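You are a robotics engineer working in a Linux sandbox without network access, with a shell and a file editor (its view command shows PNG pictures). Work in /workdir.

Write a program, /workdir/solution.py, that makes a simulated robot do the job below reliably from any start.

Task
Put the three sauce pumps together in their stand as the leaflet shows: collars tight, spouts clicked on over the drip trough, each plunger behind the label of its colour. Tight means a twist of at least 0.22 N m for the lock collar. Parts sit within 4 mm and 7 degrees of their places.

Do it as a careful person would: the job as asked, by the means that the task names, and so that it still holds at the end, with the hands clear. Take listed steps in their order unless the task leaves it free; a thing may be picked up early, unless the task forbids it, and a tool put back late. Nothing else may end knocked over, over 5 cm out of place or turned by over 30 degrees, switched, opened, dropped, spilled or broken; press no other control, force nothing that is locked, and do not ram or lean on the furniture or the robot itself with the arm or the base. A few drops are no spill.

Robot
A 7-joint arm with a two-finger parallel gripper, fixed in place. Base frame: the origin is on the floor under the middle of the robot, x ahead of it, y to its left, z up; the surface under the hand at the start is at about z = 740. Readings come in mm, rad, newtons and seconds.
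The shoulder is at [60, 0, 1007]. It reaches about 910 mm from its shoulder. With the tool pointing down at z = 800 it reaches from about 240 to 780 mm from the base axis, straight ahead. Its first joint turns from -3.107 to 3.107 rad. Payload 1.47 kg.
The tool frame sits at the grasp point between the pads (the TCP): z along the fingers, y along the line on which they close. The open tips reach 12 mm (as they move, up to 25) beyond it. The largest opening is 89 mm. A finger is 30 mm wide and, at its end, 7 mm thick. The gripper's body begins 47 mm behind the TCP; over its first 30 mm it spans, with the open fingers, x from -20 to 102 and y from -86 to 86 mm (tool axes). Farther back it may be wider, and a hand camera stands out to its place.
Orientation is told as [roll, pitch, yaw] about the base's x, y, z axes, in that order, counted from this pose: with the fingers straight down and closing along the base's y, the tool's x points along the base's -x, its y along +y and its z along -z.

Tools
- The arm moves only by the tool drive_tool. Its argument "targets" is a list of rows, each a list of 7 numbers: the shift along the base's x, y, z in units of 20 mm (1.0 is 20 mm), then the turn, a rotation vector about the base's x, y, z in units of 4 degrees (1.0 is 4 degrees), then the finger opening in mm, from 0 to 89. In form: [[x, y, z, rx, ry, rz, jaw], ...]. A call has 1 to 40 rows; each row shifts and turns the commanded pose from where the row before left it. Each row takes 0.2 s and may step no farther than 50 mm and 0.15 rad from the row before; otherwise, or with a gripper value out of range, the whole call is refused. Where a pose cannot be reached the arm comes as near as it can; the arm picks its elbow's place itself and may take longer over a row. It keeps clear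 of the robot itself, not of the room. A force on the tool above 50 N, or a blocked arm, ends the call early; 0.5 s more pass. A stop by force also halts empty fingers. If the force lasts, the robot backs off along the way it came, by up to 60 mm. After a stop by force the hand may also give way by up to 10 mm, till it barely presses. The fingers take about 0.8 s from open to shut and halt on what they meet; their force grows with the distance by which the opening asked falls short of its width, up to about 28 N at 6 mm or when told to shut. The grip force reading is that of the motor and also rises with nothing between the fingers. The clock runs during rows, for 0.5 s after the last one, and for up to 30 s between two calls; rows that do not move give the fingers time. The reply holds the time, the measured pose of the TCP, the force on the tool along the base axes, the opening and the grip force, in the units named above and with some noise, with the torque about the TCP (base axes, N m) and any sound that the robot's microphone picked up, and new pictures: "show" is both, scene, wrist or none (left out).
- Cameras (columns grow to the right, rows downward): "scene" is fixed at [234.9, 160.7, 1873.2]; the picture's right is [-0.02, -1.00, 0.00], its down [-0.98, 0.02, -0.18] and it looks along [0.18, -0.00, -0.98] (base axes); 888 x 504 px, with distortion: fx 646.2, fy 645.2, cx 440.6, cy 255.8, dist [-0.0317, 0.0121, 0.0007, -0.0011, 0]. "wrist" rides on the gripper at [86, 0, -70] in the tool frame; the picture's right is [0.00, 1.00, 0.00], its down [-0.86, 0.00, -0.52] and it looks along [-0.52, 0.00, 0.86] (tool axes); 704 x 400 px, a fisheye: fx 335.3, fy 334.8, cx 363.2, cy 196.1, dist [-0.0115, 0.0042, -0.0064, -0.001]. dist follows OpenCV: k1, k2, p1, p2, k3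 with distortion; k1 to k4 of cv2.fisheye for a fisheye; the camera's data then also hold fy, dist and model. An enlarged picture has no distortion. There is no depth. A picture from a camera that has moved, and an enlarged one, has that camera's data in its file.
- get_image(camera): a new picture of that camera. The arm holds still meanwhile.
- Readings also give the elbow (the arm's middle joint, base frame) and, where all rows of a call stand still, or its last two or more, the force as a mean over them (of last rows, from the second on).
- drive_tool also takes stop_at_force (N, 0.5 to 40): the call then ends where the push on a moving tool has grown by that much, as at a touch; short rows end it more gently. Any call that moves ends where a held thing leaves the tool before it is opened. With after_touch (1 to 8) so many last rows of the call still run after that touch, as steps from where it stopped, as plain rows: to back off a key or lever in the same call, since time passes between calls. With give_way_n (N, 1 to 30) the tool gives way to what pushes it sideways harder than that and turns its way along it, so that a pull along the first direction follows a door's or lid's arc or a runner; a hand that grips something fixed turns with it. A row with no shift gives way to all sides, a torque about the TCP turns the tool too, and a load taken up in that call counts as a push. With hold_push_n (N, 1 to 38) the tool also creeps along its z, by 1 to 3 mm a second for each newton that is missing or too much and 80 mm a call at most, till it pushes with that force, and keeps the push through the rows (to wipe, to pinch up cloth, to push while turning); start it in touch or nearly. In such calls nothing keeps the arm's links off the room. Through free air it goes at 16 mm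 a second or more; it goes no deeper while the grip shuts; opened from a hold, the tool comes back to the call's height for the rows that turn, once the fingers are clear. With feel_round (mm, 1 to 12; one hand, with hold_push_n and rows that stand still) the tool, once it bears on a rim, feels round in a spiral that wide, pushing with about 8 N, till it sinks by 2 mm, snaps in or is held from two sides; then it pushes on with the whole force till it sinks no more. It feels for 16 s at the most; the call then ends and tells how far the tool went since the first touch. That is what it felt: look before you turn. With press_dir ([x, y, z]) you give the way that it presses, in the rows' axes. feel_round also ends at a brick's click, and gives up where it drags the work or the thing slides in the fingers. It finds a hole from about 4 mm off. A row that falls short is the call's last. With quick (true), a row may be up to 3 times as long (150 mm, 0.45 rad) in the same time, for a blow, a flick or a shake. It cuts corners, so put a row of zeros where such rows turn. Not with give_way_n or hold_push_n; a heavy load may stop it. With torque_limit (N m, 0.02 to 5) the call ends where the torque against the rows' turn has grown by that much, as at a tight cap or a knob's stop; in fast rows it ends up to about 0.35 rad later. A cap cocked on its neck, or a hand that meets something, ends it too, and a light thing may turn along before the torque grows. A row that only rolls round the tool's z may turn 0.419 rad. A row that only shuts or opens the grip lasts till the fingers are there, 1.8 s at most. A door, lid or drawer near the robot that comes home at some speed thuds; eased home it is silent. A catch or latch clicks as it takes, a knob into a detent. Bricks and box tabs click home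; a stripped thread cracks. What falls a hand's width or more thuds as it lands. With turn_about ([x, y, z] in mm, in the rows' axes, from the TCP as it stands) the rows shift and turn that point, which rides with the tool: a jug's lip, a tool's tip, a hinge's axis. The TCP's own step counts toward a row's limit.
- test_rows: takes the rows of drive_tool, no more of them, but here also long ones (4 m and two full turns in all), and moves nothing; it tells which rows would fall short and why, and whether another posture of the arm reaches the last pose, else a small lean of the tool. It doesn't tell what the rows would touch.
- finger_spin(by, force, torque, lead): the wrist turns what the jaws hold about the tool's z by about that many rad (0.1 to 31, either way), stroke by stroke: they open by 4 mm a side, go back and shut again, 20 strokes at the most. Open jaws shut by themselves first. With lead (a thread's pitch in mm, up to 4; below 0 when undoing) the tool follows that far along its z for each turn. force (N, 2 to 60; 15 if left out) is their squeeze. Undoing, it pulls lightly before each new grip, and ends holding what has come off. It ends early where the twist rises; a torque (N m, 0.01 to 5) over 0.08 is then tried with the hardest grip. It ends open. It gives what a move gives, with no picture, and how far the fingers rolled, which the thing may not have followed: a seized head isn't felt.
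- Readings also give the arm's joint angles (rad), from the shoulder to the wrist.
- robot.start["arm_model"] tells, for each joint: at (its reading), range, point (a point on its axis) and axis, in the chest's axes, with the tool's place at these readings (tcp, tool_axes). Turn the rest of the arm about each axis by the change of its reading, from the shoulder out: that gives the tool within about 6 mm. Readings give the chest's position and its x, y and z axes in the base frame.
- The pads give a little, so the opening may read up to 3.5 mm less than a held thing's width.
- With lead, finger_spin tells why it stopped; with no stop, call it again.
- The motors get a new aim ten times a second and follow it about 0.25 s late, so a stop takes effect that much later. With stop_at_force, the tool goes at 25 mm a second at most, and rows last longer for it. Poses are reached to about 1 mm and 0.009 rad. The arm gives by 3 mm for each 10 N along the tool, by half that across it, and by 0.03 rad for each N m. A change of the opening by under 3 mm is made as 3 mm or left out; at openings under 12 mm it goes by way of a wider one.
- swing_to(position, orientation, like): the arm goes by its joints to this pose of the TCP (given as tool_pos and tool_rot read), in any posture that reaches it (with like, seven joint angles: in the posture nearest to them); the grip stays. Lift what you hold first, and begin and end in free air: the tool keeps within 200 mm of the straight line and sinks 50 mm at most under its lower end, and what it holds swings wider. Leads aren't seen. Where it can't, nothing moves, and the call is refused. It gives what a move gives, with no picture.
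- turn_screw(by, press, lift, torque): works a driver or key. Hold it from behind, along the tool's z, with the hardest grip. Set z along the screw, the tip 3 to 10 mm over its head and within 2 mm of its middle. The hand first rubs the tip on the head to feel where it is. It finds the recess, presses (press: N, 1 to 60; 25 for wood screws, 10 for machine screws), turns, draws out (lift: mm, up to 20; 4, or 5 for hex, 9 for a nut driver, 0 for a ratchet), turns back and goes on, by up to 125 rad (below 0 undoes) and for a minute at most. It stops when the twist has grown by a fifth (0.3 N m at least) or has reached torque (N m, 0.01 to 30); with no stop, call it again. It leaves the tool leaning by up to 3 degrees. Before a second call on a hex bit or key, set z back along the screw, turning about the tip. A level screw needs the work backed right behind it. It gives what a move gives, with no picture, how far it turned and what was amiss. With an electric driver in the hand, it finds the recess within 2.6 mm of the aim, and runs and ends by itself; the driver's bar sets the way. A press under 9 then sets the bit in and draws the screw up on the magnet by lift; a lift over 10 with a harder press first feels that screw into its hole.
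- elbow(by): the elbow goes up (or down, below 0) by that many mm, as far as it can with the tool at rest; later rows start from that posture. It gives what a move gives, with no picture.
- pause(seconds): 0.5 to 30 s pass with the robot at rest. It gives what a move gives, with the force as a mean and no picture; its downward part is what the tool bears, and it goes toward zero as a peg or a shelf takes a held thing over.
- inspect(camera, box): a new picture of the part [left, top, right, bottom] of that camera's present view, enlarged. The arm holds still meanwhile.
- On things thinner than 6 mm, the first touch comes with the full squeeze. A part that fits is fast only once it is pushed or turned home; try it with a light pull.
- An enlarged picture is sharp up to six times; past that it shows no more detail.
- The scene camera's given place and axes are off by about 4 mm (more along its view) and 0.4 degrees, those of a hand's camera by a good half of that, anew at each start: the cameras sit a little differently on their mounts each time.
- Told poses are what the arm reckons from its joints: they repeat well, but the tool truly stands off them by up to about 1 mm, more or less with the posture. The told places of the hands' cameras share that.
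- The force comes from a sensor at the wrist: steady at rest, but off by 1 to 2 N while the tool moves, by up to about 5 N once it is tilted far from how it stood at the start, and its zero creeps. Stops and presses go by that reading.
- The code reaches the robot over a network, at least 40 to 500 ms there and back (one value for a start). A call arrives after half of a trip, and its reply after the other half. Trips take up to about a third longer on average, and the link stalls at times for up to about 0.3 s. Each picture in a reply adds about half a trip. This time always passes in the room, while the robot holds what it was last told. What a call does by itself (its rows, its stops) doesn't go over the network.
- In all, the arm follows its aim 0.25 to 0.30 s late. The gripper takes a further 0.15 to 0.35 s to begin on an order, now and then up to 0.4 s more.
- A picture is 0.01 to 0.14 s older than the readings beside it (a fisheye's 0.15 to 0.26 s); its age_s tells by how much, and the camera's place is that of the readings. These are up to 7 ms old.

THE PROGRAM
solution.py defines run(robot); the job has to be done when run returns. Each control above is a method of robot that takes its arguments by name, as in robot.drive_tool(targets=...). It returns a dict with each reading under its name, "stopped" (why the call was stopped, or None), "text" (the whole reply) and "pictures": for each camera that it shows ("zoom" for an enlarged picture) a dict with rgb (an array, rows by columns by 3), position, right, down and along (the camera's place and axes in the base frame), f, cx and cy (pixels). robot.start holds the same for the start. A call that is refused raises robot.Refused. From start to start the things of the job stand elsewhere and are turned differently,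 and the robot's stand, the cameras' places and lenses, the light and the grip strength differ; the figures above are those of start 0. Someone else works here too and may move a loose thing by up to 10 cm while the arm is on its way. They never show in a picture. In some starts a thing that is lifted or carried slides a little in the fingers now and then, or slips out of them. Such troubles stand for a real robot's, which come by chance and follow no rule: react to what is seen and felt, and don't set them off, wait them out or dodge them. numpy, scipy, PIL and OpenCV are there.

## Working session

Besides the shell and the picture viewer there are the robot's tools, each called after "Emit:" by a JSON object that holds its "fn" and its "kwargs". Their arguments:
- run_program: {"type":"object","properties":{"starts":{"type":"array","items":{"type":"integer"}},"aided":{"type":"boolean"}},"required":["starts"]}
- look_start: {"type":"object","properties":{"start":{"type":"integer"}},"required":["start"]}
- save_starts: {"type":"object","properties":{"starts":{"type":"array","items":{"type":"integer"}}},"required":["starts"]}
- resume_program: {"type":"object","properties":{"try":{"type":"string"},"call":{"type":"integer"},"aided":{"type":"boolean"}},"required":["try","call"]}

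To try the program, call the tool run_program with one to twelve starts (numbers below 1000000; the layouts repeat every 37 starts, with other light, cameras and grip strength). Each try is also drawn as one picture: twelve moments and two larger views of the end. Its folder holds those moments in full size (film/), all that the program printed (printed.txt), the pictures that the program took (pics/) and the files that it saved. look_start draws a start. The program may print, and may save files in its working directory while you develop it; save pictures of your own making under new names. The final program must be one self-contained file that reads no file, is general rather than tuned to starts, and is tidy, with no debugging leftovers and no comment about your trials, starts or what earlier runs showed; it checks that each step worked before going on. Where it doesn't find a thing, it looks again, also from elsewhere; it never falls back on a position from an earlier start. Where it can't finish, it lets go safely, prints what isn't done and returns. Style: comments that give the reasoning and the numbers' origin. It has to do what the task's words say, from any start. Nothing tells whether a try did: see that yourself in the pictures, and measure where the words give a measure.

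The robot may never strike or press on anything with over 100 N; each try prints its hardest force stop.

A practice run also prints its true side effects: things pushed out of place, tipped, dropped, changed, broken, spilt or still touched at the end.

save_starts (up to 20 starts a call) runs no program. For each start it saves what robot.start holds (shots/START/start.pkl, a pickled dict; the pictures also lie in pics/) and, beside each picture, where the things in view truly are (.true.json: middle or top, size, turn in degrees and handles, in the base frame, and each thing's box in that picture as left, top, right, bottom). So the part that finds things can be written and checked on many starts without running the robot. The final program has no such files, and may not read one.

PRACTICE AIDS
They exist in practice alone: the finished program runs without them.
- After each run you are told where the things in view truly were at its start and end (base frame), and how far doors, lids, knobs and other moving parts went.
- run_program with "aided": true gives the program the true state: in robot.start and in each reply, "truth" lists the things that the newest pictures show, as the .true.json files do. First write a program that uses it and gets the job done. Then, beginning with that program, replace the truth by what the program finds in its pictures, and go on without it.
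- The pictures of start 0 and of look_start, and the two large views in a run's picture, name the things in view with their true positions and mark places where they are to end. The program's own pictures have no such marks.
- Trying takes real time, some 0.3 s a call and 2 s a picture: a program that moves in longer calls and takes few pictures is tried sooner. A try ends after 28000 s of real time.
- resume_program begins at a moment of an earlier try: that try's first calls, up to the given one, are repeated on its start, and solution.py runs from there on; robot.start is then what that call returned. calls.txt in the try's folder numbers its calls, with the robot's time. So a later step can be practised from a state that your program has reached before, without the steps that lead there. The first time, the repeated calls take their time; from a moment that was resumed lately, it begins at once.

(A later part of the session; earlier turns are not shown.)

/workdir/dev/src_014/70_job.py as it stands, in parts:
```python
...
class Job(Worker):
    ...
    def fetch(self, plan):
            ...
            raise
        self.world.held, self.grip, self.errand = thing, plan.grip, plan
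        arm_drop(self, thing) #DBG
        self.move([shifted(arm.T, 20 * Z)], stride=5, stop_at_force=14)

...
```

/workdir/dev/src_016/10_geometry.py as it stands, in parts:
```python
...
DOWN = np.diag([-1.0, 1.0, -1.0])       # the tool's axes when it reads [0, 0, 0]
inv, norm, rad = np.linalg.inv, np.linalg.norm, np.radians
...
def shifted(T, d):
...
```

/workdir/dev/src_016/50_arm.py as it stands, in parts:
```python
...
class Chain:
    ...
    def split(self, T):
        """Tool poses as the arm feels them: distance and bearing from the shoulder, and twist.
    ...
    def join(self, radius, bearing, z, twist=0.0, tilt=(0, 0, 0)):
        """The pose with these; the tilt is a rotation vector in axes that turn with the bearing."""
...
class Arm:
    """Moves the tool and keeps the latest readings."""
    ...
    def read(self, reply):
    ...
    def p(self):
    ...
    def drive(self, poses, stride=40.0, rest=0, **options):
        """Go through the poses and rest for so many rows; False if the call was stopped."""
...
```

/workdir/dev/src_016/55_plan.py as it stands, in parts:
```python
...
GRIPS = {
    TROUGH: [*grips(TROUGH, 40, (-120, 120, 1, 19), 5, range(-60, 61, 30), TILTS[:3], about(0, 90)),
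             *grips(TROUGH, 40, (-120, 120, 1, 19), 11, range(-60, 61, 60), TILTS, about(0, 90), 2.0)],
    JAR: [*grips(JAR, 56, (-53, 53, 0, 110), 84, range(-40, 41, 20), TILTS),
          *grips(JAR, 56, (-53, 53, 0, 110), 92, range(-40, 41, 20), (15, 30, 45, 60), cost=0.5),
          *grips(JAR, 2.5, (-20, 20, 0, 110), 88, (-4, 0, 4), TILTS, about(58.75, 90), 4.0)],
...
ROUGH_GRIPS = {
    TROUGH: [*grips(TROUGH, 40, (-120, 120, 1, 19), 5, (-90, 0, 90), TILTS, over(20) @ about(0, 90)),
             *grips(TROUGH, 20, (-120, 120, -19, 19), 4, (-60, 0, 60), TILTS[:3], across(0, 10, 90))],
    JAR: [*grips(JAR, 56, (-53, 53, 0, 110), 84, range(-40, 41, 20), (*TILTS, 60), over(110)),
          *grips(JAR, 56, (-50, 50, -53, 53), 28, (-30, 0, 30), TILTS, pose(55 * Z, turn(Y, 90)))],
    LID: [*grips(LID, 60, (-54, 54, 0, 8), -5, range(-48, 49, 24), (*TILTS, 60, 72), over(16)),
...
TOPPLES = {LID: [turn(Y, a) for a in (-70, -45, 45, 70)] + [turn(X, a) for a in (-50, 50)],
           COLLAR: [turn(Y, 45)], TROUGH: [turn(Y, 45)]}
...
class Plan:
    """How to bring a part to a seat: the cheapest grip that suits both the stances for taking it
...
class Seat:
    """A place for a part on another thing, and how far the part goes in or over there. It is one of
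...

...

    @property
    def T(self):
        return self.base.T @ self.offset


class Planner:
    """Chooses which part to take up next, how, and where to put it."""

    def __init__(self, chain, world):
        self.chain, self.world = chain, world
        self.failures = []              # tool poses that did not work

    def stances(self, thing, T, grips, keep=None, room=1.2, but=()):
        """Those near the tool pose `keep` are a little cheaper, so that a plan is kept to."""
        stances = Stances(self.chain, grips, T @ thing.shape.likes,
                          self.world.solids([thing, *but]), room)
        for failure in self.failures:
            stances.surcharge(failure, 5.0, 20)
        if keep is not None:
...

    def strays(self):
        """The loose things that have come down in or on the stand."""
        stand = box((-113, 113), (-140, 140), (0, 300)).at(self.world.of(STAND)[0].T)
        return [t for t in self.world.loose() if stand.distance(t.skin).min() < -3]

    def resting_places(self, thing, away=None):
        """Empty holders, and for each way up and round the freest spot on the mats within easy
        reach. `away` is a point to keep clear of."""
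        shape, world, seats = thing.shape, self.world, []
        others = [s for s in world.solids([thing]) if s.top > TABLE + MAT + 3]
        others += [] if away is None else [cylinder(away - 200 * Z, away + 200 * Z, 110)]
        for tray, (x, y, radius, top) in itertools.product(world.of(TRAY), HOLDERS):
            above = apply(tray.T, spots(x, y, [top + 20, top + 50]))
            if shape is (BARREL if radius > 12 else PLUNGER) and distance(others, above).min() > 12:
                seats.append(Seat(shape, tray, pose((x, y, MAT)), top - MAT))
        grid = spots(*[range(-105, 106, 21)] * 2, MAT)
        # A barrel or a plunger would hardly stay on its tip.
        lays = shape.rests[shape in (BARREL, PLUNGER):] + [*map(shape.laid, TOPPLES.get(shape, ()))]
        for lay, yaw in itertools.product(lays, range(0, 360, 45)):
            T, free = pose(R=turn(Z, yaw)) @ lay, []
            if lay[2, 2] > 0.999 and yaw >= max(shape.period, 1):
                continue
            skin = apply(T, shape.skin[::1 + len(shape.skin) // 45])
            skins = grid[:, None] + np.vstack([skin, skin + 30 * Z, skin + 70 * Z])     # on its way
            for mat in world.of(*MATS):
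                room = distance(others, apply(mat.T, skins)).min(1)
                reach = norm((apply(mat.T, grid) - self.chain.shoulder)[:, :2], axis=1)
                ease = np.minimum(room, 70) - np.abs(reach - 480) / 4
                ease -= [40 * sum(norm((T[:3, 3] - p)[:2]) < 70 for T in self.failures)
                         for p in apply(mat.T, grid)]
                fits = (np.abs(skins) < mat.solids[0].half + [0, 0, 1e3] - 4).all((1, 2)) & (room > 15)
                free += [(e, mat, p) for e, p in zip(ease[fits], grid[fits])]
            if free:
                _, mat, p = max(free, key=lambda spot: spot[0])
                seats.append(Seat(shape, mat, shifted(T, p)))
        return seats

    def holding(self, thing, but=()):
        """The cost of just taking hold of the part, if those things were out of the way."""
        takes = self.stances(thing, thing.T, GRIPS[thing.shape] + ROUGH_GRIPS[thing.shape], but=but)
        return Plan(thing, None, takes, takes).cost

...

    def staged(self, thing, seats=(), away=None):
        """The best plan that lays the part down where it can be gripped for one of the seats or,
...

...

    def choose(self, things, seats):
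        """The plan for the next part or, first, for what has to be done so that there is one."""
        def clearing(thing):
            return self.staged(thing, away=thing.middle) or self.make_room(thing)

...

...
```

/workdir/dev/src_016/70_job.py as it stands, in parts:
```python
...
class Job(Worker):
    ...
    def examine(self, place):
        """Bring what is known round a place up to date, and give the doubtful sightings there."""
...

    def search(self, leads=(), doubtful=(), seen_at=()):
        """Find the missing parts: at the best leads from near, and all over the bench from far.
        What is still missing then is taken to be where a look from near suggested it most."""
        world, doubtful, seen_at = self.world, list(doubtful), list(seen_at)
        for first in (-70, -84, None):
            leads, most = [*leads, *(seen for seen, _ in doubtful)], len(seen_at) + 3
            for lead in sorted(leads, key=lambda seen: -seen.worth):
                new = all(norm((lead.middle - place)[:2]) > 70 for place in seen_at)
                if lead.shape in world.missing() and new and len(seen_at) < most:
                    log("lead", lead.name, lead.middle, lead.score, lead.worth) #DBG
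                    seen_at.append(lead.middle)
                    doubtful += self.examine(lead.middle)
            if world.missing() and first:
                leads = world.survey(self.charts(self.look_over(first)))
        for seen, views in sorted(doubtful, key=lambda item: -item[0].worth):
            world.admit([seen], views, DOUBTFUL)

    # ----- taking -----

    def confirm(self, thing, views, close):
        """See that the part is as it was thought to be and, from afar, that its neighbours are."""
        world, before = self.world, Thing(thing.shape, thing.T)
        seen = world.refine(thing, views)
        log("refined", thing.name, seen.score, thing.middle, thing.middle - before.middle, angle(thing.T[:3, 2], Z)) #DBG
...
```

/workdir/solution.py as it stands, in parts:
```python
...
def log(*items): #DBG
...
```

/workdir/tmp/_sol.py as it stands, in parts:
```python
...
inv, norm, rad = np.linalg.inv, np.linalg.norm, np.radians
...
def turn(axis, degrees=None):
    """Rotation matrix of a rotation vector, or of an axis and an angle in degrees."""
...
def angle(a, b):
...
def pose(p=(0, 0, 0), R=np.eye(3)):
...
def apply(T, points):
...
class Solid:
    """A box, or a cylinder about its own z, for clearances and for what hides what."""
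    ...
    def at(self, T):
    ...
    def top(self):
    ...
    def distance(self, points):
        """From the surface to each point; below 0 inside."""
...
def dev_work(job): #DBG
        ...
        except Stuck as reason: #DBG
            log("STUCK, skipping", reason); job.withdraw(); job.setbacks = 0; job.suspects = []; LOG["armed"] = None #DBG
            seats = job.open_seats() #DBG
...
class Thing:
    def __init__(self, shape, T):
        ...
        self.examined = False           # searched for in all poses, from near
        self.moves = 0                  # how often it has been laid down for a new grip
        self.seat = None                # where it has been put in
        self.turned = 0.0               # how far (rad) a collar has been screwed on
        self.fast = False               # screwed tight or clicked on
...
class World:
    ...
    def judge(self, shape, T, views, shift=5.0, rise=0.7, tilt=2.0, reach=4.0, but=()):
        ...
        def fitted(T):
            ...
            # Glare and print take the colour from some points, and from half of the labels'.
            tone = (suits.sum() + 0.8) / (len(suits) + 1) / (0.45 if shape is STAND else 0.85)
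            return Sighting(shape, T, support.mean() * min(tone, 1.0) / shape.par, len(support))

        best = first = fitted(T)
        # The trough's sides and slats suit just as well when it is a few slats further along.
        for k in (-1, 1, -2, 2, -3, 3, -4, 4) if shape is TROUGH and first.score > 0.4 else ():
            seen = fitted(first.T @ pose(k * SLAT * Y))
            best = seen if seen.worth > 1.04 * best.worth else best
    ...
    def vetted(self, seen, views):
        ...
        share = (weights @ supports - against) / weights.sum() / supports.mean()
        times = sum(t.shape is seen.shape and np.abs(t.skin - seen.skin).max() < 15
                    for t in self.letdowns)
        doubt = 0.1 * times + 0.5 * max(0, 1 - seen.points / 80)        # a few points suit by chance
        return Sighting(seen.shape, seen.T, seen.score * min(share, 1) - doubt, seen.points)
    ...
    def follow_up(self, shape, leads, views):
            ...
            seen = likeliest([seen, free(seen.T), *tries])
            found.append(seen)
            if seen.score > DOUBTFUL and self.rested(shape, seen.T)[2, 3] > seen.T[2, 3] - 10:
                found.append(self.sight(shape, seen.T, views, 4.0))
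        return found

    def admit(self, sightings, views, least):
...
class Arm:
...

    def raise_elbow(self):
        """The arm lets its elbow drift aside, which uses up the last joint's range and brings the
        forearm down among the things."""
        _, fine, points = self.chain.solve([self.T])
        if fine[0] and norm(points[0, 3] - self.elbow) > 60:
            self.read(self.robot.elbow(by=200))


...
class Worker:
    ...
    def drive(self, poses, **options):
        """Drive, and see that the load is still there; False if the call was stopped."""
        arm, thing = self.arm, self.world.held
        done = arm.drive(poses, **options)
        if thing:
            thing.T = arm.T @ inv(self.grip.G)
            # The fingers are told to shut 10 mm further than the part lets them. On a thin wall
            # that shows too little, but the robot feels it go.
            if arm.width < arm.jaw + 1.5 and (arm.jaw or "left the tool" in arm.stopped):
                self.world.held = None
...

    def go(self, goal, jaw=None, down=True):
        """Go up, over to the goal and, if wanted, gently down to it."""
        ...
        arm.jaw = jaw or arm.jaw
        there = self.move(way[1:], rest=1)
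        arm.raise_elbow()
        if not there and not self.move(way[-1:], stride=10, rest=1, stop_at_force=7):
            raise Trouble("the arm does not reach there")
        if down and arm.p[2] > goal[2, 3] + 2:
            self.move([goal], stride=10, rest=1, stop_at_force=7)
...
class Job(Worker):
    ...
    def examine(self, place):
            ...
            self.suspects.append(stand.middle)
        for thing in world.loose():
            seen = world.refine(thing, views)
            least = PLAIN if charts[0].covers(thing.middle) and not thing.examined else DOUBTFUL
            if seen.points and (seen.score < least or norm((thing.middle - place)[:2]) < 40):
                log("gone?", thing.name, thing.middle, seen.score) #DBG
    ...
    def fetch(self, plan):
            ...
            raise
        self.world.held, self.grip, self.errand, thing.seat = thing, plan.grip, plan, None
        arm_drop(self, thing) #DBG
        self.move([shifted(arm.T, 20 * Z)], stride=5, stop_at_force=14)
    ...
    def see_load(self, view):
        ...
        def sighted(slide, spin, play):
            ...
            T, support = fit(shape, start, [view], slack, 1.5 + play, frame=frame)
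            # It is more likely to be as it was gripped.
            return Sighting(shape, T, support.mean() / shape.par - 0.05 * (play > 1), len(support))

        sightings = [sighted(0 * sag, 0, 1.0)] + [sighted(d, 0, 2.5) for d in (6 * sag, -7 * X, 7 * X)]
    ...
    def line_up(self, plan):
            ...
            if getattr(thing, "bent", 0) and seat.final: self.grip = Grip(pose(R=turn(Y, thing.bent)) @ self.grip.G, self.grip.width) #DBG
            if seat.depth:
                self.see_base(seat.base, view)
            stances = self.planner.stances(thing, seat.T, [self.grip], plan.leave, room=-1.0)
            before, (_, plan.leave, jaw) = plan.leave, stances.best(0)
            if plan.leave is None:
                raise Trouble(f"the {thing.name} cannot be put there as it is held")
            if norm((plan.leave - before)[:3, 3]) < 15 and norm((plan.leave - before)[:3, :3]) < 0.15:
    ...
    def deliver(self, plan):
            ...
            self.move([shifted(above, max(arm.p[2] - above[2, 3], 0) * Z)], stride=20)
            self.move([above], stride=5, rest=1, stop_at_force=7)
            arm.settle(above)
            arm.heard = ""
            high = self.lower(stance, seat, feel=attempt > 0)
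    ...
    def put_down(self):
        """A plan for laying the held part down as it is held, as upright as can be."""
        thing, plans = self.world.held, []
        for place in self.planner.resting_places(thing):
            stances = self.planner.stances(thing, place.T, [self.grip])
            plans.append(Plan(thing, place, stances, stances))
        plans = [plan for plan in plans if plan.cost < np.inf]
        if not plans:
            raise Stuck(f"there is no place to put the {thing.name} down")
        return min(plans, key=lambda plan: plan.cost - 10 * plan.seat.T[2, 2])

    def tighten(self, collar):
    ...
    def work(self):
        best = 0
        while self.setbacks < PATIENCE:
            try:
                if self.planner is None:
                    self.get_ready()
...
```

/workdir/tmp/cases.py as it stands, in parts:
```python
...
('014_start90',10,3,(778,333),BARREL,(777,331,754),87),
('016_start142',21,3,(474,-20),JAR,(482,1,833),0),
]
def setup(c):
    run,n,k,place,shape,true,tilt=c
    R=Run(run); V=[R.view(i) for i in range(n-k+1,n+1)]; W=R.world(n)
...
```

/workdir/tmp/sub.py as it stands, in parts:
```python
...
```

View /workdir/tmp/a.png

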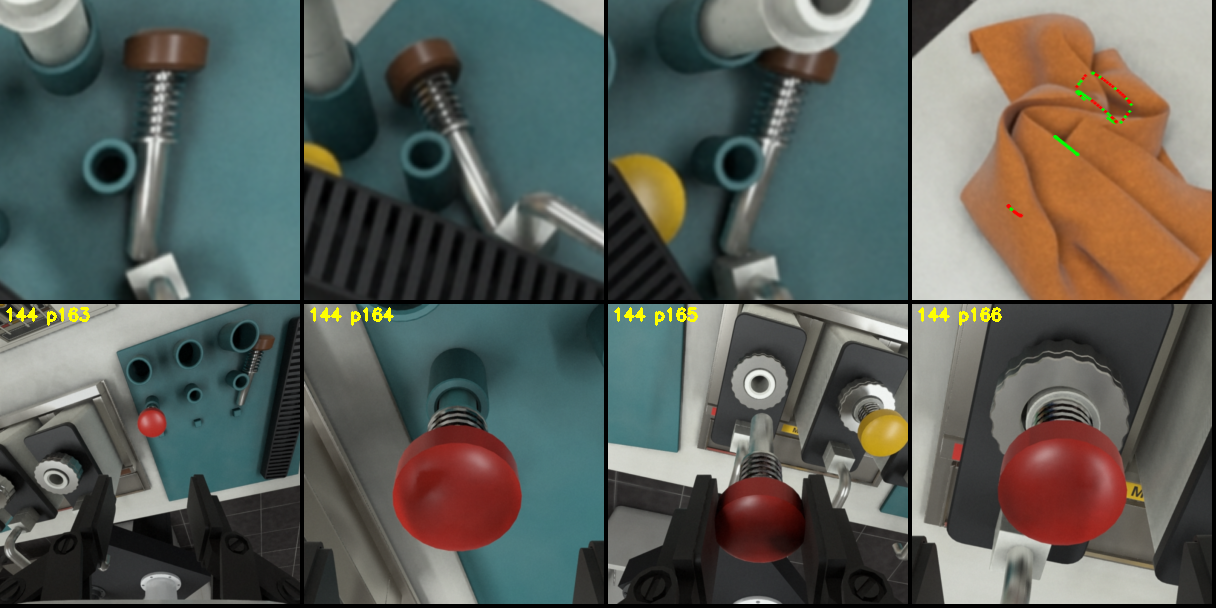

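```bash
cd /workdir; cat > tmp/x.py <<'E'
from lib import *
from fake import Fake
R=Run('016_start127'); F=Fake(127); ch=F.chain
for n in (32,33,34,35,36,37):
    T=R.looks[n-1]['tool']; q,fine,_=ch.solve([T]); print(n,T[:3,3],round(angle(T[:3,2],-Z)),q[0],fine)
class A: pass
a=A(); a.chain=ch; a.T=R.looks[34]['tool']; a.joints=ch.solve([a.T])[0][0]
W=R.world(35); goal=R.looks[35]['tool']
balls=np.vstack([hand_balls(74),(0,0,-247,125)])
S.LOG['on']=2
way=route(a,goal,balls,W.solids(),18,TABLE+150)
q,fine,_=ch.solve(way)
for T,qq,f in zip(way,q,fine): print(T[:3,3],round(angle(T[:3,2],-Z)),qq,f)
E
cd tmp; python3 x.py
```

```text
32 [185.6 774.2 967.6] 56 [ 1.46  0.7   0.    1.37 -1.22  0.46  1.51] [ True]
33 [186.2 773.9 888.5] 55 [ 1.45  0.82  0.    1.36 -1.42  0.42  1.73] [ True]
34 [325.6 482.7 922.9] 60 [ 1.07  0.07  0.    2.3  -2.51  0.32  2.64] [ True]
35 [297.3 448.3 887.9] 60 [ 1.12  0.02  0.    2.48 -2.59  0.45  2.77] [ True]
36 [146.  497.4 917.1] 0 [ 1.4   0.17  0.    1.98 -0.01  0.99  0.62] [ True]
37 [147.  496.2 826.5] 1 [ 1.4   0.3   0.    2.08 -0.01  0.76  0.63] [ True]
[0 p0]   route faults 4 16
[297.3  448.3  917.74] 60 [ 1.1  -0.05  0.    2.46 -2.52  0.37  2.68] True
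[287.74 453.05 918.71] 56 [ 1.1  -0.05  0.    2.43 -2.35  0.29  2.51] True
[278.09 457.59 918.71] 52 [ 1.1  -0.04  0.    2.42 -2.14  0.23  2.3 ] True
[268.35 461.93 918.5 ] 48 [ 1.1  -0.04  0.    2.42 -1.87  0.2   2.04] False
[258.52 466.06 918.5 ] 44 [ 1.11 -0.05  0.    2.43 -1.56  0.19  1.76] False
[248.6  469.99 918.5 ] 40 [ 1.15 -0.05  0.    2.45 -1.25  0.21  1.48] True
[238.62 473.7  918.5 ] 36 [ 1.19 -0.05  0.    2.45 -0.97  0.26  1.25] True
[228.56 477.2  918.5 ] 32 [ 1.24 -0.05  0.    2.43 -0.75  0.32  1.07] True
[218.43 480.48 917.31] 28 [ 1.28 -0.04  0.    2.39 -0.58  0.4   0.95] True
[208.23 483.55 917.31] 24 [ 1.31 -0.02  0.    2.35 -0.44  0.48  0.85] True
[197.98 486.41 917.31] 20 [ 1.34  0.    0.    2.29 -0.33  0.57  0.78] True
[187.68 489.04 917.31] 16 [ 1.36  0.03  0.    2.23 -0.25  0.65  0.73] True
[177.32 491.46 917.31] 12 [ 1.37  0.06  0.    2.17 -0.18  0.74  0.69] True
[166.92 493.66 917.1 ] 8 [ 1.39  0.09  0.    2.11 -0.11  0.82  0.66] True
[156.48 495.64 917.1 ] 4 [ 1.4   0.13  0.    2.05 -0.06  0.91  0.64] True
[146.  497.4 917.1] 0 [ 1.4   0.17  0.    1.98 -0.01  0.99  0.62] True
```

```bash
cd /workdir; cp solution.py dev/solution_016.py; python3 - <<'E'
import pickle
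s=pickle.load(open('/workdir/shots/16/start.pkl','rb'))
keep={k:s[k] for k in ('arm_model','chest position','chest axes')}
src=open('src/10_geometry.py').read()+open('src/20_shapes.py').read()+"LOG={}\ndef log(*a): pass\n"+open('src/50_arm.py').read()
src+=f'''
KEEP={keep!r}
def run(robot):
    st=dict(robot.start); print(st.keys()); print(st["joint angles"], st["tool_pos"], st["elbow"])
    for k in KEEP: st.setdefault(k,KEEP[k])
    class R:
        start=st
        def __getattr__(s,n): return getattr(robot,n)
    arm=Arm(R()); ch=arm.chain
    def show(w): print(w,arm.p.round(),round(angle(arm.T[:3,2],-Z)),arm.joints,arm.stopped,flush=True)
    print(ch.solve([arm.T])[0])
    arm.drive([shifted(arm.T,(TABLE+400-arm.p[2])*Z)],stride=20,rest=1); show("up")
    b=ch.split(arm.T)[1]
    for tilt in (0,-25,-45):
        home=ch.join(480,b,TABLE+420,tilt=(0,rad(tilt),0)); q=ch.solve([home])[0][0]; print(q)
        try:
            r=arm.read(robot.swing_to(position=home[:3,3].tolist(),orientation=Rotation.from_matrix(home[:3,:3]@DOWN).as_euler("xyz").tolist(),like=q.tolist())); print(r["text"][:600]); show("swung")
            if arm.joints[5]>0: break
        except robot.Refused as e: print("refused",e)
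    arm.drive([ch.join(600,b+20,TABLE+300)],rest=1); show("after")
'''
open('solution.py','w').write(src)
E
```

```text
(no output)
```

Emit:
{"fn": "resume_program", "kwargs": {"try": "016_start127", "call": 208, "aided": true}}

```text
start 127: the program ran to its end; ended at 460 s after 3 calls; force stops 0; side effects: none; picture: runs/017_start127/film.png
truly, at the start (base frame, mm): sauce stand middle [370.0, 395.0, 759.0], turned -41.0 degrees; sauce jar middle [206.0, 801.0, 800.0], turned -37.0 degrees; sauce jar middle [191.0, 665.0, 803.0], turned -45.0 degrees; sauce jar middle [266.0, 603.0, 803.0], turned -27.0 degrees; pump lid middle [85.0, 559.0, 761.0], turned -45.0 degrees; pump lid middle [22.0, 621.0, 761.0], turned -45.0 degrees; pump barrel middle [590.0, 332.0, 812.0], turned -45.0 degrees; red plunger middle [552.0, 294.0, 794.0], turned -45.0 degrees; pump barrel middle [781.0, 255.0, 804.0], turned 165.0 degrees; yellow plunger middle [596.0, 250.0, 794.0], turned -45.0 degrees; pump lid middle [147.0, 496.0, 761.0], turned -45.0 degrees; pump barrel middle [777.0, 331.0, 754.0], turned -41.0 degrees; brown plunger middle [640.0, 206.0, 794.0], turned -45.0 degrees; drip trough middle [645.0, 105.0, 758.0], turned 45.0 degrees; lock collar middle [424.0, 166.0, 756.0], turned -45.0 degrees; pump spout middle [489.0, 231.0, 776.0], turned -45.0 degrees
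truly, at the end (base frame, mm): sauce stand middle [370.0, 395.0, 759.0], turned -41.0 degrees; sauce jar middle [324.0, 481.0, 803.0], turned -41.0 degrees; sauce jar middle [395.0, 422.0, 803.0], turned -41.0 degrees; sauce jar middle [463.0, 364.0, 803.0], turned -41.0 degrees; pump lid middle [395.0, 422.0, 864.0], turned -41.0 degrees; pump lid middle [22.0, 621.0, 761.0], turned -45.0 degrees; pump barrel middle [590.0, 332.0, 812.0], turned -45.0 degrees; red plunger middle [552.0, 294.0, 794.0], turned -45.0 degrees; pump barrel middle [781.0, 255.0, 804.0], turned 165.0 degrees; yellow plunger middle [596.0, 250.0, 794.0], turned -45.0 degrees; pump lid middle [463.0, 364.0, 864.0], turned -41.0 degrees; pump barrel middle [777.0, 331.0, 754.0], turned -41.0 degrees; brown plunger middle [640.0, 206.0, 794.0], turned -45.0 degrees; drip trough middle [315.0, 333.0, 758.0], turned 139.0 degrees; lock collar middle [424.0, 166.0, 756.0], turned -45.0 degrees; pump spout middle [489.0, 231.0, 776.0], turned -45.0 degrees
dict_keys(['stopped', 'text', 't', 'tool_pos', 'tool_rot', 'force', 'wrist_torque', 'grip_width', 'gripper_force', 'joint angles', 'elbow', 'chest position', 'chest axes', '2.34 times; it has an f, cx and cy of its own', 'truth', 'pictures', 'arm_model'])
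[0.668, 0.969, 0.703, 0.829, 2.564, -1.489, -2.829] [393.8, 422.0, 930.5] [245.9, 190.1, 1140.2]
[[ 0.90664701  0.25455637  0.          1.82902712 -0.0140214   1.05364739
   0.05780819]]
up [393. 421. 977.] 1 [ 0.819  1.031  0.466  0.476  2.728 -1.672 -2.965] 
[9.01932905e-01 6.23757468e-02 0.00000000e+00 1.41079511e+00
 3.40016822e-05 1.66840013e+00 1.12376275e-04]
t: 456.9
tool_pos: [357.8, 376.7, 1159.7]
tool_rot: [-0.001, 0.002, -2.241]
force: [0.2, 0.6, 0.0]
wrist_torque: [-0.09, 0.05, 0.0]
grip_width: 88.5
gripper_force: 0.2
joint angles: [0.799, 0.061, 0.106, 1.414, -0.005, 1.665, 0.005]
elbow: [105.0, 54.2, 1296.1]
chest position: [-0.0, -0.1, 1007.1]
chest axes: [[1.0, 0.0, 0.0], [0.0, 1.0, 0.0], [0.0, 0.0, 1.0]]
swung [ 358.  377. 1160.] 0 [ 0.799  0.061  0.106  1.414 -0.005  1.665  0.005] 
after [ 248.  569. 1040.] 0 [ 1.133  0.457  0.171  1.225 -0.075  1.468  0.045]
```

```bash
cd /workdir; python3 - <<'E'
import sys; sys.path.insert(0,'tmp')
from sub import sub
# ---- arm: posture
sub('50_','''    def raise_elbow(self):
        """The arm lets its elbow drift aside, which uses up the last joint's range and brings the
        forearm down among the things."""
        _, fine, points = self.chain.solve([self.T])
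        if fine[0] and norm(points[0, 3] - self.elbow) > 60:
            self.read(self.robot.elbow(by=200))
''','''    @property
    def flipped(self):
        """Where the wrist is nearly straight it can go over the other way, and then reaches less."""
        return self.joints[5] < 0 and abs(self.joints[4]) > np.pi / 2

    def swing_to(self, T):
        """Go by the joints to this pose, in the usual posture."""
        turns = Rotation.from_matrix(T[:3, :3] @ DOWN).as_euler("xyz")
        self.read(self.robot.swing_to(position=T[:3, 3].tolist(), orientation=turns.tolist(),
                                      like=self.chain.solve([T])[0][0].tolist()))

    def raise_elbow(self):
        """The arm lets its elbow drift aside, which uses up the last joint's range and brings the
        forearm down among the things."""
        _, fine, points = self.chain.solve([self.T])
        if fine[0] and norm(points[0, 3] - self.elbow) > 60 and not self.flipped:
            self.read(self.robot.elbow(by=200))
''')
sub('60_','''        arm, thing = self.arm, self.world.held
        balls = np.vstack([hand_balls(arm.width), hand_balls(jaw or arm.width)[:FINGER_BALLS]])
''','''        arm, thing = self.arm, self.world.held
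        if arm.flipped:
            log("  flipped", arm.joints) #DBG
            self.move([shifted(arm.T, max(TABLE + 400 - arm.p[2], 0) * Z)], stride=20, rest=1)
            arm.swing_to(arm.chain.join(480, arm.chain.split(arm.T)[1], TABLE + 420))
        balls = np.vstack([hand_balls(arm.width), hand_balls(jaw or arm.width)[:FINGER_BALLS]])
''')
sub('60_','''    def go(self, goal, jaw=None, down=True):''','''    def go(self, goal, jaw=None, down=True, again=True):''')
sub('60_','''        there = self.move(way[1:], rest=1)
        arm.raise_elbow()
''','''        there = self.move(way[1:], rest=1)
        if arm.flipped and again:
            return self.go(goal, jaw, down, again=False)
        arm.raise_elbow()
''')
sub('60_','''            raise Trouble("the arm does not reach there")''','''            log("  short", arm.p - way[-1][:3, 3], arm.joints * 10, arm.chain.solve(way[-1:])[0] * 10) #DBG
            raise Trouble("the arm does not reach there")''')
# ---- perception
sub('40_','''            tone = (suits.sum() + 0.8) / (len(suits) + 1) / (0.45 if shape is STAND else 0.85)
''','''            tone = (suits.sum() + 0.8) / (len(suits) + 1) / (0.45 if shape is STAND else 0.85)
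            if shape is PLUNGER:
                # A knob is an island of its colour, which a fold of a coloured cloth is not.
                knob, circle = apply(T, shape.paint).mean(0), ring(30, 0, step=12)[:, :3]
                around = [self.colours(knob + circle @ view.camera[:3, :3].T, [view]) for view in views]
                tone *= 1 - has_tone(np.vstack([np.ones(3), *around]), shape.tone).mean() ** 2
''')
sub('40_','''            found.append(seen)
            if seen.score > DOUBTFUL and self.rested''','''            found.append(seen)
            # A search finds the plain outline of a part upside down more readily than its top.
            if seen.score > DOUBTFUL and seen.T[2, 2] < -0.7:
                found.append(free(seen.T @ pose(shape.middle, turn(X, 180)) @ pose(-shape.middle)))
            if seen.score > DOUBTFUL and self.rested''')
sub('40_','''        times = sum(t.shape is seen.shape and np.abs(t.skin - seen.skin).max() < 15
                    for t in self.letdowns)
        doubt = 0.1 * times + 0.5''','''        times = sum((norm(t.middle - seen.middle) < 50) + (np.abs(t.skin - seen.skin).max() < 15)
                    for t in self.letdowns if t.shape is seen.shape)
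        doubt = 0.05 * times + 0.5''')
sub('70_','''        for thing in world.loose():
            seen = world.refine(thing, views)
            least = PLAIN if charts[0].covers(thing.middle) and not thing.examined else DOUBTFUL
''','''        for thing in [t for t in world.loose() if charts[0].covers(t.middle)]:
            seen = world.refine(thing, views)
            least = DOUBTFUL if thing.examined else PLAIN
''')
sub('70_','''            # It is more likely to be as it was gripped.
            return Sighting(shape, T, support.mean() / shape.par - 0.05 * (play > 1), len(support))
''','''            # It is more likely to be as it was gripped, where the picture leaves that open.
            doubt = min(0.012 * np.abs(apply(T, shape.skin) - thing.skin).max(), 0.13)
            return Sighting(shape, T, support.mean() / shape.par - doubt, len(support))
''')
# ---- putting down
sub('70_','''            self.move([above], stride=5, rest=1, stop_at_force=7)
            arm.settle(above)
''','''            if seat.depth:
                self.move([above], stride=5, rest=1, stop_at_force=7)
            elif not self.drive([above], stride=5, rest=1, stop_at_force=5):
                break                   # it bears on something, and is looked at there
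            arm.settle(above)
''')
sub('70_','''        thing, plans = self.world.held, []
        for place in self.planner.resting_places(thing):
            stances = self.planner.stances(thing, place.T, [self.grip])
            plans.append(Plan(thing, place, stances, stances))
        plans = [plan for plan in plans if plan.cost < np.inf]
        if not plans:
            raise Stuck(f"there is no place to put the {thing.name} down")
        return min(plans, key=lambda plan: plan.cost - 10 * plan.seat.T[2, 2])
''','''        thing = self.world.held
        places = self.planner.resting_places(thing)
        # If the fingers reach out beyond the part, it has to be let go a little above the mat.
        for gap in (0, 6, 12, 20):
            seats = [Seat(thing.shape, p.base, shifted(p.offset, gap * Z), p.depth) for p in places]
            stances = [self.planner.stances(thing, seat.T, [self.grip]) for seat in seats]
            plans = [Plan(thing, seat, ways, ways) for seat, ways in zip(seats, stances)]
            if any(plan.cost < np.inf for plan in plans):
                return min(plans, key=lambda plan: plan.cost - 10 * plan.seat.T[2, 2])
        raise Stuck(f"there is no place to put the {thing.name} down")
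''')
E
grep -n "def resting_places" -A34 src/55_plan.py | head -5
```

```text
239:    def resting_places(self, thing, away=None):
240-        """Empty holders, and for each way up and round the freest spot on the mats within easy
241-        reach. `away` is a point to keep clear of."""
242-        shape, world, seats = thing.shape, self.world, []
243-        others = [s for s in world.solids([thing]) if s.top > TABLE + MAT + 3]
```

```bash
cd /workdir; python3 - <<'E'
s=open('src/55_plan.py').read()
a=s.index('    def strays(self):'); b=s.index('    def holding(self')
s=s[:a]+'''    def strays(self):
        """The loose things that have come down in or on the stand, or that room has been made for."""
        stand = box((-113, 113), (-140, 140), (0, 300)).at(self.world.of(STAND)[0].T)
        return [t for t in self.world.loose() if t.hemmed or stand.distance(t.skin).min() < -3]

    def free_spot(self, shape, lay, others, away):
        """The freest place on the mats, within easy reach, for a part that lies like this."""
        grid, skin, best = spots(*[range(-105, 106, 21)] * 2, MAT), apply(lay, shape.skin), (-np.inf,)
        footprint = cv2.minAreaRect(skin[:, :2].astype(np.float32))
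        footprint = Solid(pose((*footprint[0], 0), turn(Z, footprint[2])), (*np.divide(footprint[1], 2), 1e3))
        for mat in self.world.of(*MATS):
            half, places = mat.solids[0].half[:2], apply(mat.T, grid)
            near = apply(inv(mat.T), others)
            near = np.vstack([near[(np.abs(near[:, :2]) < half + 70).all(1)], 1e3 * X])
            room = footprint.distance(near - grid[:, None]).min(1)
            ease = np.minimum(room, 70) - np.abs(norm((places - self.chain.shoulder)[:, :2], axis=1) - 480) / 4
            ease -= sum(40 * (norm((places - T[:3, 3])[:, :2], axis=1) < 70) for T in self.failures)
            fits = (room > 12) & (np.abs(grid[:, None] + skin)[..., :2] < half - 4).all((1, 2))
            for point in away:
                fits &= norm((places - point)[:, :2], axis=1) > 100 + shape.radius / 2
            k = np.where(fits, ease, -np.inf).argmax()
            if fits[k] and ease[k] > best[0]:
                best = ease[k], Seat(shape, mat, shifted(lay, grid[k]))
        return best[1:]

    def resting_places(self, thing, away=()):
        """Empty holders, and a spot on the mats for each way up and round, clear of the points `away`."""
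        shape, world, seats = thing.shape, self.world, []
        solids = [s for s in world.solids([thing]) if s.top > TABLE + MAT + 3]
        for tray, (x, y, radius, top) in itertools.product(world.of(TRAY), HOLDERS):
            above = apply(tray.T, spots(x, y, [top + 20, top + 50]))
            if shape is (BARREL if radius > 12 else PLUNGER) and distance(solids, above).min() > 12:
                if all(norm((above[0] - point)[:2]) > 50 for point in (*away, thing.middle)):
                    seats.append(Seat(shape, tray, pose((x, y, MAT)), top - MAT))
        others = np.unique(np.round(np.vstack([s.skin() for s in solids]) / 6) * [6, 6, 0], axis=0)
        # A barrel or a plunger would hardly stay on its tip.
        lays = shape.rests[shape in (BARREL, PLUNGER):] + [*map(shape.laid, TOPPLES.get(shape, ()))]
        for lay, yaw in itertools.product(lays, range(0, 360, 45)):
            if lay[2, 2] < 0.999 or yaw < max(shape.period, 1):
                seats += self.free_spot(shape, pose(R=turn(Z, yaw)) @ lay, others, away)
        return seats

'''+s[b:]
a=s.index('    def staged(self'); b=s.index('    def choose(self')
s=s[:a]+'''    def staged(self, thing, seats=(), away=()):
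        """The best plan that lays the part down where it can be gripped for one of the seats or,
        failing that, lays it down as upright as can be. None if it cannot be moved to any gain."""
        if thing.moves > 3 or self.holding(thing) == np.inf:
            return None
        shape, best, limit = thing.shape, None, np.inf
        grips = GRIPS[shape] + ROUGH_GRIPS[shape]
        takes = self.stances(thing, thing.T, grips)
        leaves = [self.stances(thing, s.T, GRIPS[shape]) for s in seats if s.colour == thing.colour]
        for place in self.resting_places(thing, away):
            plan = Plan(thing, place, takes, self.stances(thing, place.T, grips), limit)
            if plan.cost < np.inf:
                # What is still to be done from there is worked out if it can be, and else guessed.
                topples = any(np.allclose(place.offset[2, :3], R[2]) for R in TOPPLES.get(shape, ()))
                onward = 40 if topples else 80 - 30 * place.T[2, 2] - 20 * (place.T[2, 2] > 0.99)
                if leaves:
                    onward = np.inf if thing.T[2, 2] > 0.9 else 40 if topples else 80 - 30 * place.T[2, 2]
                if leaves and not topples:
                    between = self.stances(thing, place.T, GRIPS[shape])
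                    onward = min(onward, *(Plan(thing, None, between, last, limit - plan.cost).cost
                                           for last in leaves))
                if plan.cost + onward < limit:
                    best, limit = plan, plan.cost + onward
        return best

    def make_room(self, thing):
        """A plan that moves away what keeps the hand from the part, if any. That can be a part
        that has been put in, as long as it is free to come out again."""
        stack = self.world.stack
        near = [t for t in self.world.things
                if t is not thing and t.shape not in FIXTURES and distance(t.solids, thing.skin).min() < 90
                and not any(top.fast or top.turned for top in stack(t))]

        def without(things):
            return self.holding(thing, [top for t in things for top in stack(t)])

        enough = min(without(near) + 5, without([]) - 1)
        if without(near) >= enough:
            return None
        for t in sorted(near, key=lambda t: (not t.seat, -norm(t.middle - thing.middle))):
            rest = [other for other in near if other is not t]
            near = rest if without(rest) < enough else near
        tops = [stack(t)[-1] for t in near]
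        plan = next(filter(None, (self.staged(t, away=[thing.middle, t.middle]) for t in tops)), None)
        thing.hemmed = plan is not None
        return plan

'''+s[b:]
s=s.replace("self.staged(thing, away=thing.middle) or","self.staged(thing, away=[thing.middle]) or")
open('src/55_plan.py','w').write(s)
import sys; sys.path.insert(0,'tmp')
from sub import sub
sub('40_','''        self.moves = 0                  # how often it has been laid down for a new grip
''','''        self.moves = 0                  # how often it has been laid down for a new grip
        self.hemmed = False             # others have been moved to get at it
''')
sub('70_','''self.errand, thing.seat = thing, plan.grip, plan, None
''','''self.errand = thing, plan.grip, plan
        thing.seat, thing.hemmed = None, False
''')
sub('70_','''        while self.setbacks < PATIENCE:
''','''        while self.setbacks < PATIENCE:
            if LOG["t"] > LOG.get("cap", 2500) or time.process_time() > LOG.get("cpu", 1500): raise Stuck("time is up") #DBG
''')
sub('15_','''            log("STUCK, skipping", reason);''','''            if "time is up" in str(reason): return #DBG
            log("STUCK, skipping", reason);''')
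E
cd tmp; timeout 550 python3 cases.py 11 2 3 4 5 8 2>&1 | cut -c1-120 | grep -v "^      "
```

```text
11 016_start142 jar 23s FOUND ([482.0, 1.0, 831.0], 0) true (482, 1, 833) 0
     * [482.   1. 831.] 0 score 1.19 n 1001 worth 28.1 vet 0.96 False True
2 014_start80 spout 4s FOUND ([484.0, 154.0, 762.0], 28) true (484, 154, 762) 28
     * [484. 154. 762.] 28 score 0.86 n 535 worth 10.9 vet 0.86 False True
3 014_start96 drip trough 13s FOUND ([622.0, 115.0, 757.0], 1) true (622, 113, 758) 0
     * [622. 115. 757.] 1 score 0.94 n 783 worth 17.9 vet 0.93 False True
     * [622. 115. 757.] 1 score 0.94 n 783 worth 17.9 vet 0.93 False True
4 014_start96 plunger 48s FOUND ([554.0, 180.0, 762.0], 83) true (557, 179, 758) 82
     * [554. 180. 762.] 83 score 0.73 n 303 worth 6.3 vet 0.73 False True
     * [556. 181. 760.] 82 score 0.72 n 288 worth 6.1 vet 0.72 False True
     * [555. 180. 757.] 83 score 0.74 n 244 worth 5.9 vet 0.74 True True
     * [556. 178. 764.] 90 score 0.69 n 293 worth 5.7 vet 0.67 False True
     * [558. 180. 764.] 89 score 0.69 n 291 worth 5.6 vet 0.69 False True
     * [557. 181. 762.] 86 score 0.67 n 299 worth 5.4 vet 0.66 False True
     * [559. 181. 758.] 75 score 0.68 n 256 worth 5.1 vet 0.68 True True
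     * [557. 179. 756.] 76 score 0.65 n 271 worth 4.9 vet 0.64 True True
     * [556. 177. 760.] 82 score 0.62 n 282 worth 4.6 vet 0.62 False True
     * [561. 186. 758.] 88 score 0.54 n 268 worth 3.4 vet 0.54 True True
5 014_start96 plunger 35s FOUND ([557.0, 181.0, 759.0], 82) true (557, 179, 758) 82
     * [556. 181. 752.] 82 score 0.91 n 234 worth 8.0 vet 0.91 True True
     * [557. 182. 754.] 72 score 0.82 n 231 worth 6.7 vet 0.82 True True
     * [557. 181. 759.] 82 score 0.77 n 278 worth 6.6 vet 0.77 False True
     * [557. 180. 760.] 82 score 0.75 n 287 worth 6.4 vet 0.75 False True
8 014_start85 plunger 30s FOUND ([556.0, 191.0, 760.0], 82) true (559, 192, 760) 82
     * [556. 194. 752.] 84 score 0.96 n 262 worth 9.1 vet 0.96 True True
     * [557. 194. 753.] 79 score 0.98 n 246 worth 9.0 vet 0.98 True True
     * [556. 193. 754.] 75 score 0.90 n 269 worth 8.4 vet 0.90 True True
     * [556. 191. 760.] 82 score 0.84 n 333 worth 8.3 vet 0.84 False True
     * [558. 191. 767.] 87 score 0.82 n 353 worth 8.3 vet 0.82 False True
     * [556. 191. 761.] 82 score 0.83 n 333 worth 8.2 vet 0.83 False True
     * [554. 191. 754.] 73 score 0.88 n 273 worth 8.2 vet 0.88 True True
     * [557. 193. 760.] 82 score 0.82 n 332 worth 8.0 vet 0.82 False True
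```

```bash
cd /workdir/tmp; cat d2.py; timeout 500 python3 fake.py 90 85 2>&1 | grep "=====\|REST\|DONE\|STUCK\|cpu\|TROUBLE\|Error\|faults" | cut -c1-170
```

```text
from lib import *
import time
from tr import things
NAMES={'sauce stand':STAND,'sauce jar':JAR,'pump lid':LID,'pump barrel':BARREL,'drip trough':TROUGH,'lock collar':COLLAR,'pump spout':SPOUT}
def check(W,start):
    out=[]; errs=[]
    for t in things(start%37):
        sh=NAMES.get(t['name'],PLUNGER if 'plunger' in t['name'] else None)
        if sh is None: continue
        c=[x for x in W.of(sh) if sh is not PLUNGER or x.name==t['name']]
        if not c: out.append(t['name']+' MISSING'); continue
        x=min(c,key=lambda x:norm(x.middle-t['centre'])); d=x.middle-t['centre']; errs.append(d)
        dy=wrap(heading(x.T[:3,0])-t['yaw']-90) if sh.period==360 else 0
        if norm(d[:2])>5 or abs(d[2])>5 or abs(dy)>3: out.append(f"{x.name} {d.round()} {dy:.0f}")
    return out
def job_for(st):
    d=pickle.load(open(f'/workdir/shots/{st%37}/start.pkl','rb'))
    class R:
        start=d
        class Refused(Exception): pass
    return Job(R)
def replay(run):
    st=int(run.split('start')[1]); j=job_for(st)
    fs=sorted(glob.glob(f'/workdir/runs/{run}/pics/*zoom.png'),key=lambda f:int(os.path.basename(f).split('_')[0]))
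    V=[]
    for f in fs[:11]:
        v=View(load(f),np.eye(4)); v.tool=v.told@inv(CAMERA); v.jaw=89; v.hand=[s.at(v.tool) for s in hand_solids(89)]; V.append(v)
    far=list(itertools.takewhile(lambda v:v.tool[2,3]>1180,V)); near=V[len(far):len(far)+3]
    j.look_over=lambda first:far; j.go=lambda *a,**k:None; j.look=lambda *a:near.pop(0)
    j.search=lambda leads:setattr(j,'leads',leads)
    j.get_ready(); return j,far
if __name__=='__main__':
  S.LOG["on"]=2 if len(sys.argv)==2 else False
  S.LOG["all"]=len(sys.argv)==2
  for run in sys.argv[1:]:
    t=time.time(); j,V=replay(run); W=j.world
    sc={}
    for x in W.things: sc[x.shape.name]=min(sc.get(x.shape.name,9),round(float(x.score),2))
    L=[l for l in sorted(j.leads,key=lambda l:-l.worth) if l.shape in W.missing()]
    ranks=[]
    for k,l in enumerate(L):
        if l.shape in W.missing() and not W.overlaps(l.shape,l.T): W.add(l,V); ranks.append((l.name,k))
    print(run,"%.0fs"%(time.time()-t),len(V),ranks,{k.name:len(W.of(k)) for k in COUNTS if len(W.of(k))!=COUNTS[k]},check(W,int(run.split('start')[1])),[(x.name[:4],x.middle[:2].round().astype(int).tolist()) for x in W.of(LEAFLET,BASKET,PLAIN_MAT)],list(sc.values()),flush=True)
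    pickle.dump([(t.shape.name,t.T,t.colour) for t in W.things],open(f'tmp/world_{run}.pkl','wb'))
===== 90
[139 p0]   route faults 4 16
[310 p0] plan barrel [778.0, 332.3, 753.5] REST [140.6, 462.0, 758.9] 87.35 cost 3.45 w 24 38.0 lean 17 18 twist 30 51
DONE
cpu 41 robot 895 unreach 1
===== 85
[0 p0]   route faults 4 23
[725 p0] plan spout [417.7, 231.8, 777.3] REST [54.5, 512.8, 749.1] 0.31 cost 1.41 w 10 24.0 lean 0 0 twist 12 0
DONE
cpu 38 robot 907 unreach 1
```

```bash
cd /workdir; sed -n 22,33p runs/016_start144/log.txt | cut -c1-120; python3 - <<'E'
s=open('tmp/cases.py').read()
s=s.replace("""JAR,(482,1,833),0),
""","""JAR,(482,1,833),0),
('016_start144',11,1,(104,961),PLUNGER,None,0),
('016_start144',16,3,(654,195),PLUNGER,(654,195,760),82),
""")
open('tmp/cases.py','w').write(s)
E
(cd tmp; timeout 550 python3 cases.py 12 13 2>&1 | cut -c1-120 | head -14) & timeout 560 python3 tmp/d2.py 016_start144 016_start111 016_start133 016_start136 016_start138 016_start122 | cut -c1-330; wait
```

```text
[32 p7] found collar [504.3, 64.5, 755.5] 0.11 1.01
[32 p7] found spout [491.0, 231.5, 777.4] 0.44 0.88
[32 p7] found spout [578.8, 143.9, 775.1] 5.03 0.82
[32 p7] found spout [533.5, 189.6, 777.3] 0.34 0.76
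[32 p7] lead plunger [877.2, 181.7, 786.1] 0.52 3.06
[76 p10] examined [877.2, 181.7, 786.1] missing ['plunger'] 67.15
[76 p10] lead plunger [88.0, 896.4, 760.0] 0.58 2.82
[108 p11] found brown plunger [104.4, 961.5, 768.7] 63.57 0.84
[108 p11] examined [88.0, 896.4, 760.0] missing [] 71.26
[108 p11] plan drip trough [645.6, 105.5, 758.6] final [311.9, 329.4, 748.8] 0.13 cost 3.84 w 40 54.0 lean 1 0 twist 35 
[121 p12] refined drip trough 0.8 [645.3, 105.1, 757.0] [-0.3, -0.4, -1.6] 0.02
[127 p13] refined drip trough 0.83 [645.1, 104.9, 757.0] [-0.2, -0.2, -0.0] 0.02
12 016_start144 plunger 3s none true None 0
       [108. 879. 810.] 4 score 0.59 n 89 worth 2.8 vet 0.59 False False
       [ 125. 1016.  793.] 24 score 0.57 n 98 worth 2.7 vet 0.57 False False
       [124. 946. 741.] 95 score 0.54 n 109 worth 2.2 vet 0.54 True True
       [120. 987. 778.] 64 score 0.52 n 119 worth 2.1 vet 0.52 False False
13 016_start144 plunger 7s FOUND ([655.0, 192.0, 759.0], 82) true (654, 195, 760) 82
     * [655. 192. 758.] 81 score 0.89 n 280 worth 8.4 vet 0.89 True True
     * [656. 193. 755.] 81 score 0.88 n 269 worth 8.1 vet 0.87 True True
     * [655. 193. 761.] 82 score 0.79 n 297 worth 7.1 vet 0.79 False True
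       [620. 255. 797.] 26 score 0.48 n 265 worth 2.5 vet 0.41 False True
016_start144 35s 4 [('red plunger', 0)] {'basket': 0} ['red plunger [ 326. -113.   -8.] 0', 'brown plunger [-99. 102.  33.] 0'] [('mat', [157, 609]), ('leaf', [553, 604])] [1.24, 1.07, 0.61, 1.15, 1.1, 0.8, 0.99, 1.19, 0.88, 1.01, 0.76]
016_start111 40s 6 [] {} [] [('mat', [473, 435]), ('leaf', [775, 102]), ('bask', [703, -483])] [1.17, 0.96, 0.94, 1.12, 1.13, 1.0, 0.84, 1.04, 1.14, 0.9, 1.01, 0.73]
016_start133 29s 4 [] {} [] [('mat', [94, 554]), ('leaf', [506, 569]), ('bask', [910, 89])] [1.23, 0.95, 0.55, 1.04, 1.1, 1.11, 0.8, 0.99, 0.98, 0.86, 0.99, 0.77]
016_start136 43s 5 [('lid', 0)] {} [] [('leaf', [777, 109]), ('bask', [704, -481]), ('mat', [485, 438])] [1.13, 0.88, 1.02, 1.22, 0.93, 0.7, 1.03, 1.07, 0.79, 0.91, 0.71, 1.24]
016_start138 32s 4 [] {'basket': 0} ['drip trough [ 5. -2. -0.] 0'] [('mat', [180, 582]), ('leaf', [569, 588])] [1.21, 0.99, 0.64, 0.91, 1.15, 0.85, 0.93, 1.12, 0.86, 1.04, 0.76]
016_start122 24s 3 [('brown plunger', 0)] {} ['drip trough [ 3. -6. -0.] 0'] [('mat', [70, 611]), ('leaf', [483, 609]), ('bask', [877, 126])] [1.12, 0.93, 0.59, 1.06, 1.18, 1.04, 0.79, 1.08, 1.16, 0.8, 0.96, 0.73]
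```

```bash
cd /workdir; python3 - <<'E'
s=open('src/70_job.py').read()
a=s.index('    def search(self'); b=s.index('    # ----- taking -----')
s=s[:a]+'''    def search(self, leads=(), doubtful=(), seen_at=()):
        """Find the missing parts: at the best leads from near, and all over the bench from far.
        What is still missing then is taken to be where a look from near suggested it most."""
        world, doubtful, seen_at = self.world, list(doubtful), list(seen_at)
        for first in (-70, -84, None):
            places = [(seen.worth, seen.middle, [seen.shape])
                      for seen in (*leads, *(seen for seen, _ in doubtful))]
            # Among the holders a fallen part hardly shows from far. That makes the tray as good as
            # a weak lead, and the other places where the work goes on a little less so.
            places += [(3.5 if t.shape is TRAY else 2.0, t.middle, COUNTS) for t in world.of(STAND, *MATS)]
            most = len(seen_at) + 3
            for _, place, shapes in sorted(places, key=lambda item: -item[0]):
                new = all(norm((place - old)[:2]) > 70 for old in seen_at)
                if new and len(seen_at) < most and any(s in shapes for s in world.missing()):
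                    log("lead", [s.name for s in shapes][0], place, _) #DBG
                    seen_at.append(place)
                    doubtful += self.examine(place)
            if world.missing() and first:
                leads = world.survey(self.charts(self.look_over(first)))
        for seen, views in sorted(doubtful, key=lambda item: -item[0].worth):
            world.admit([seen], views, DOUBTFUL)

'''+s[b:]
open('src/70_job.py','w').write(s)
E
F='sits|  arm|base|lowered|gripped|will drop|load|examined|route|final'; grep -n "TROUBLE" runs/016_start136/log.txt | head -8 | cut -c1-100; python3 tmp/l.py 016_start136 760 1150 "$F" | grep -v "refined .* [01]\.[0-9]* .*XX" | tail -42 | cut -c1-120
```

```text
91:[407 p37] TROUBLE the lid slipped out of the fingers
133:[597 p54] TROUBLE the barrel slipped out of the fingers
147:[640 p59] TROUBLE the collar slipped out of the fingers
208:[967 p85] TROUBLE the collar is not as it was seen before
219:[994 p89] TROUBLE the collar is not as it was seen before
250:[1115 p101] TROUBLE the spout slipped out of the fingers
270:[1212 p110] TROUBLE the spout cannot be put there as it is held
275:[1234 p111] TROUBLE the spout is not as it was seen before
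[780 p70] refined collar 0.89 [364,-82,755] [-0,-1,-0] 0.14
[786 p71] refined collar 0.94 [364,-82,755] [-0,-0,0] 0.27
[819 p73] plan spout [457,-143,776] REST [409,372,748] 0.31 cost 2.57 w 10 24.0 lean 5 0 twist 18 3
[831 p74] refined spout 0.88 [457,-143,777] [0,-0,1] 0.11
[836 p75] refined spout 0.97 [457,-143,777] [-0,0,-0] 0.22
[885 p80] gone? spout [382,343,777] 0.46
[885 p80] found spout [375,335,763] 25.48 0.85
[885 p80] plan collar [440,-131,770] REST [385,473,770] 90.15 cost 1.59 w 45.6 59.6 lean 0 0 twist -71 -52
[922 p81] refined collar 0.82 [440,-125,770] [0,6,-0] 89.85
[927 p82] refined collar 0.88 [441,-125,771] [0,-0,0] 89.84
[967 p85] refined collar 0.56 [380,473,770] [-0,-0,0] 89.92
[967 p85] TROUBLE the collar is not as it was seen before
[979 p88] gone? collar [380,472,770] 0.66
[979 p88] found collar [380,472,767] 90.41 0.73
[994 p89] refined collar 0.39 [380,472,767] [0,0,0] 90.41
[994 p89] TROUBLE the collar is not as it was seen before
[1006 p92] gone? collar [381,473,770] 0.73
[1006 p92] found collar [381,473,767] 90.45 0.74
[1024 p93] refined collar 1.01 [381,472,770] [0,-0,3] 89.69
[1029 p94] refined collar 1.03 [381,472,770] [-0,0,0] 89.71
[1064 p95] firmer [0,0,5] [0,0,0]
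[1091 p100] refined spout 0.98 [376,336,762] [0,1,0] 28.8
[1095 p101] refined spout 1.01 [376,336,761] [-0,0,-0] 28.69
[1115 p101] TROUBLE the spout slipped out of the fingers
[1132 p104] found spout [590,328,756] 101.71 0.76
```

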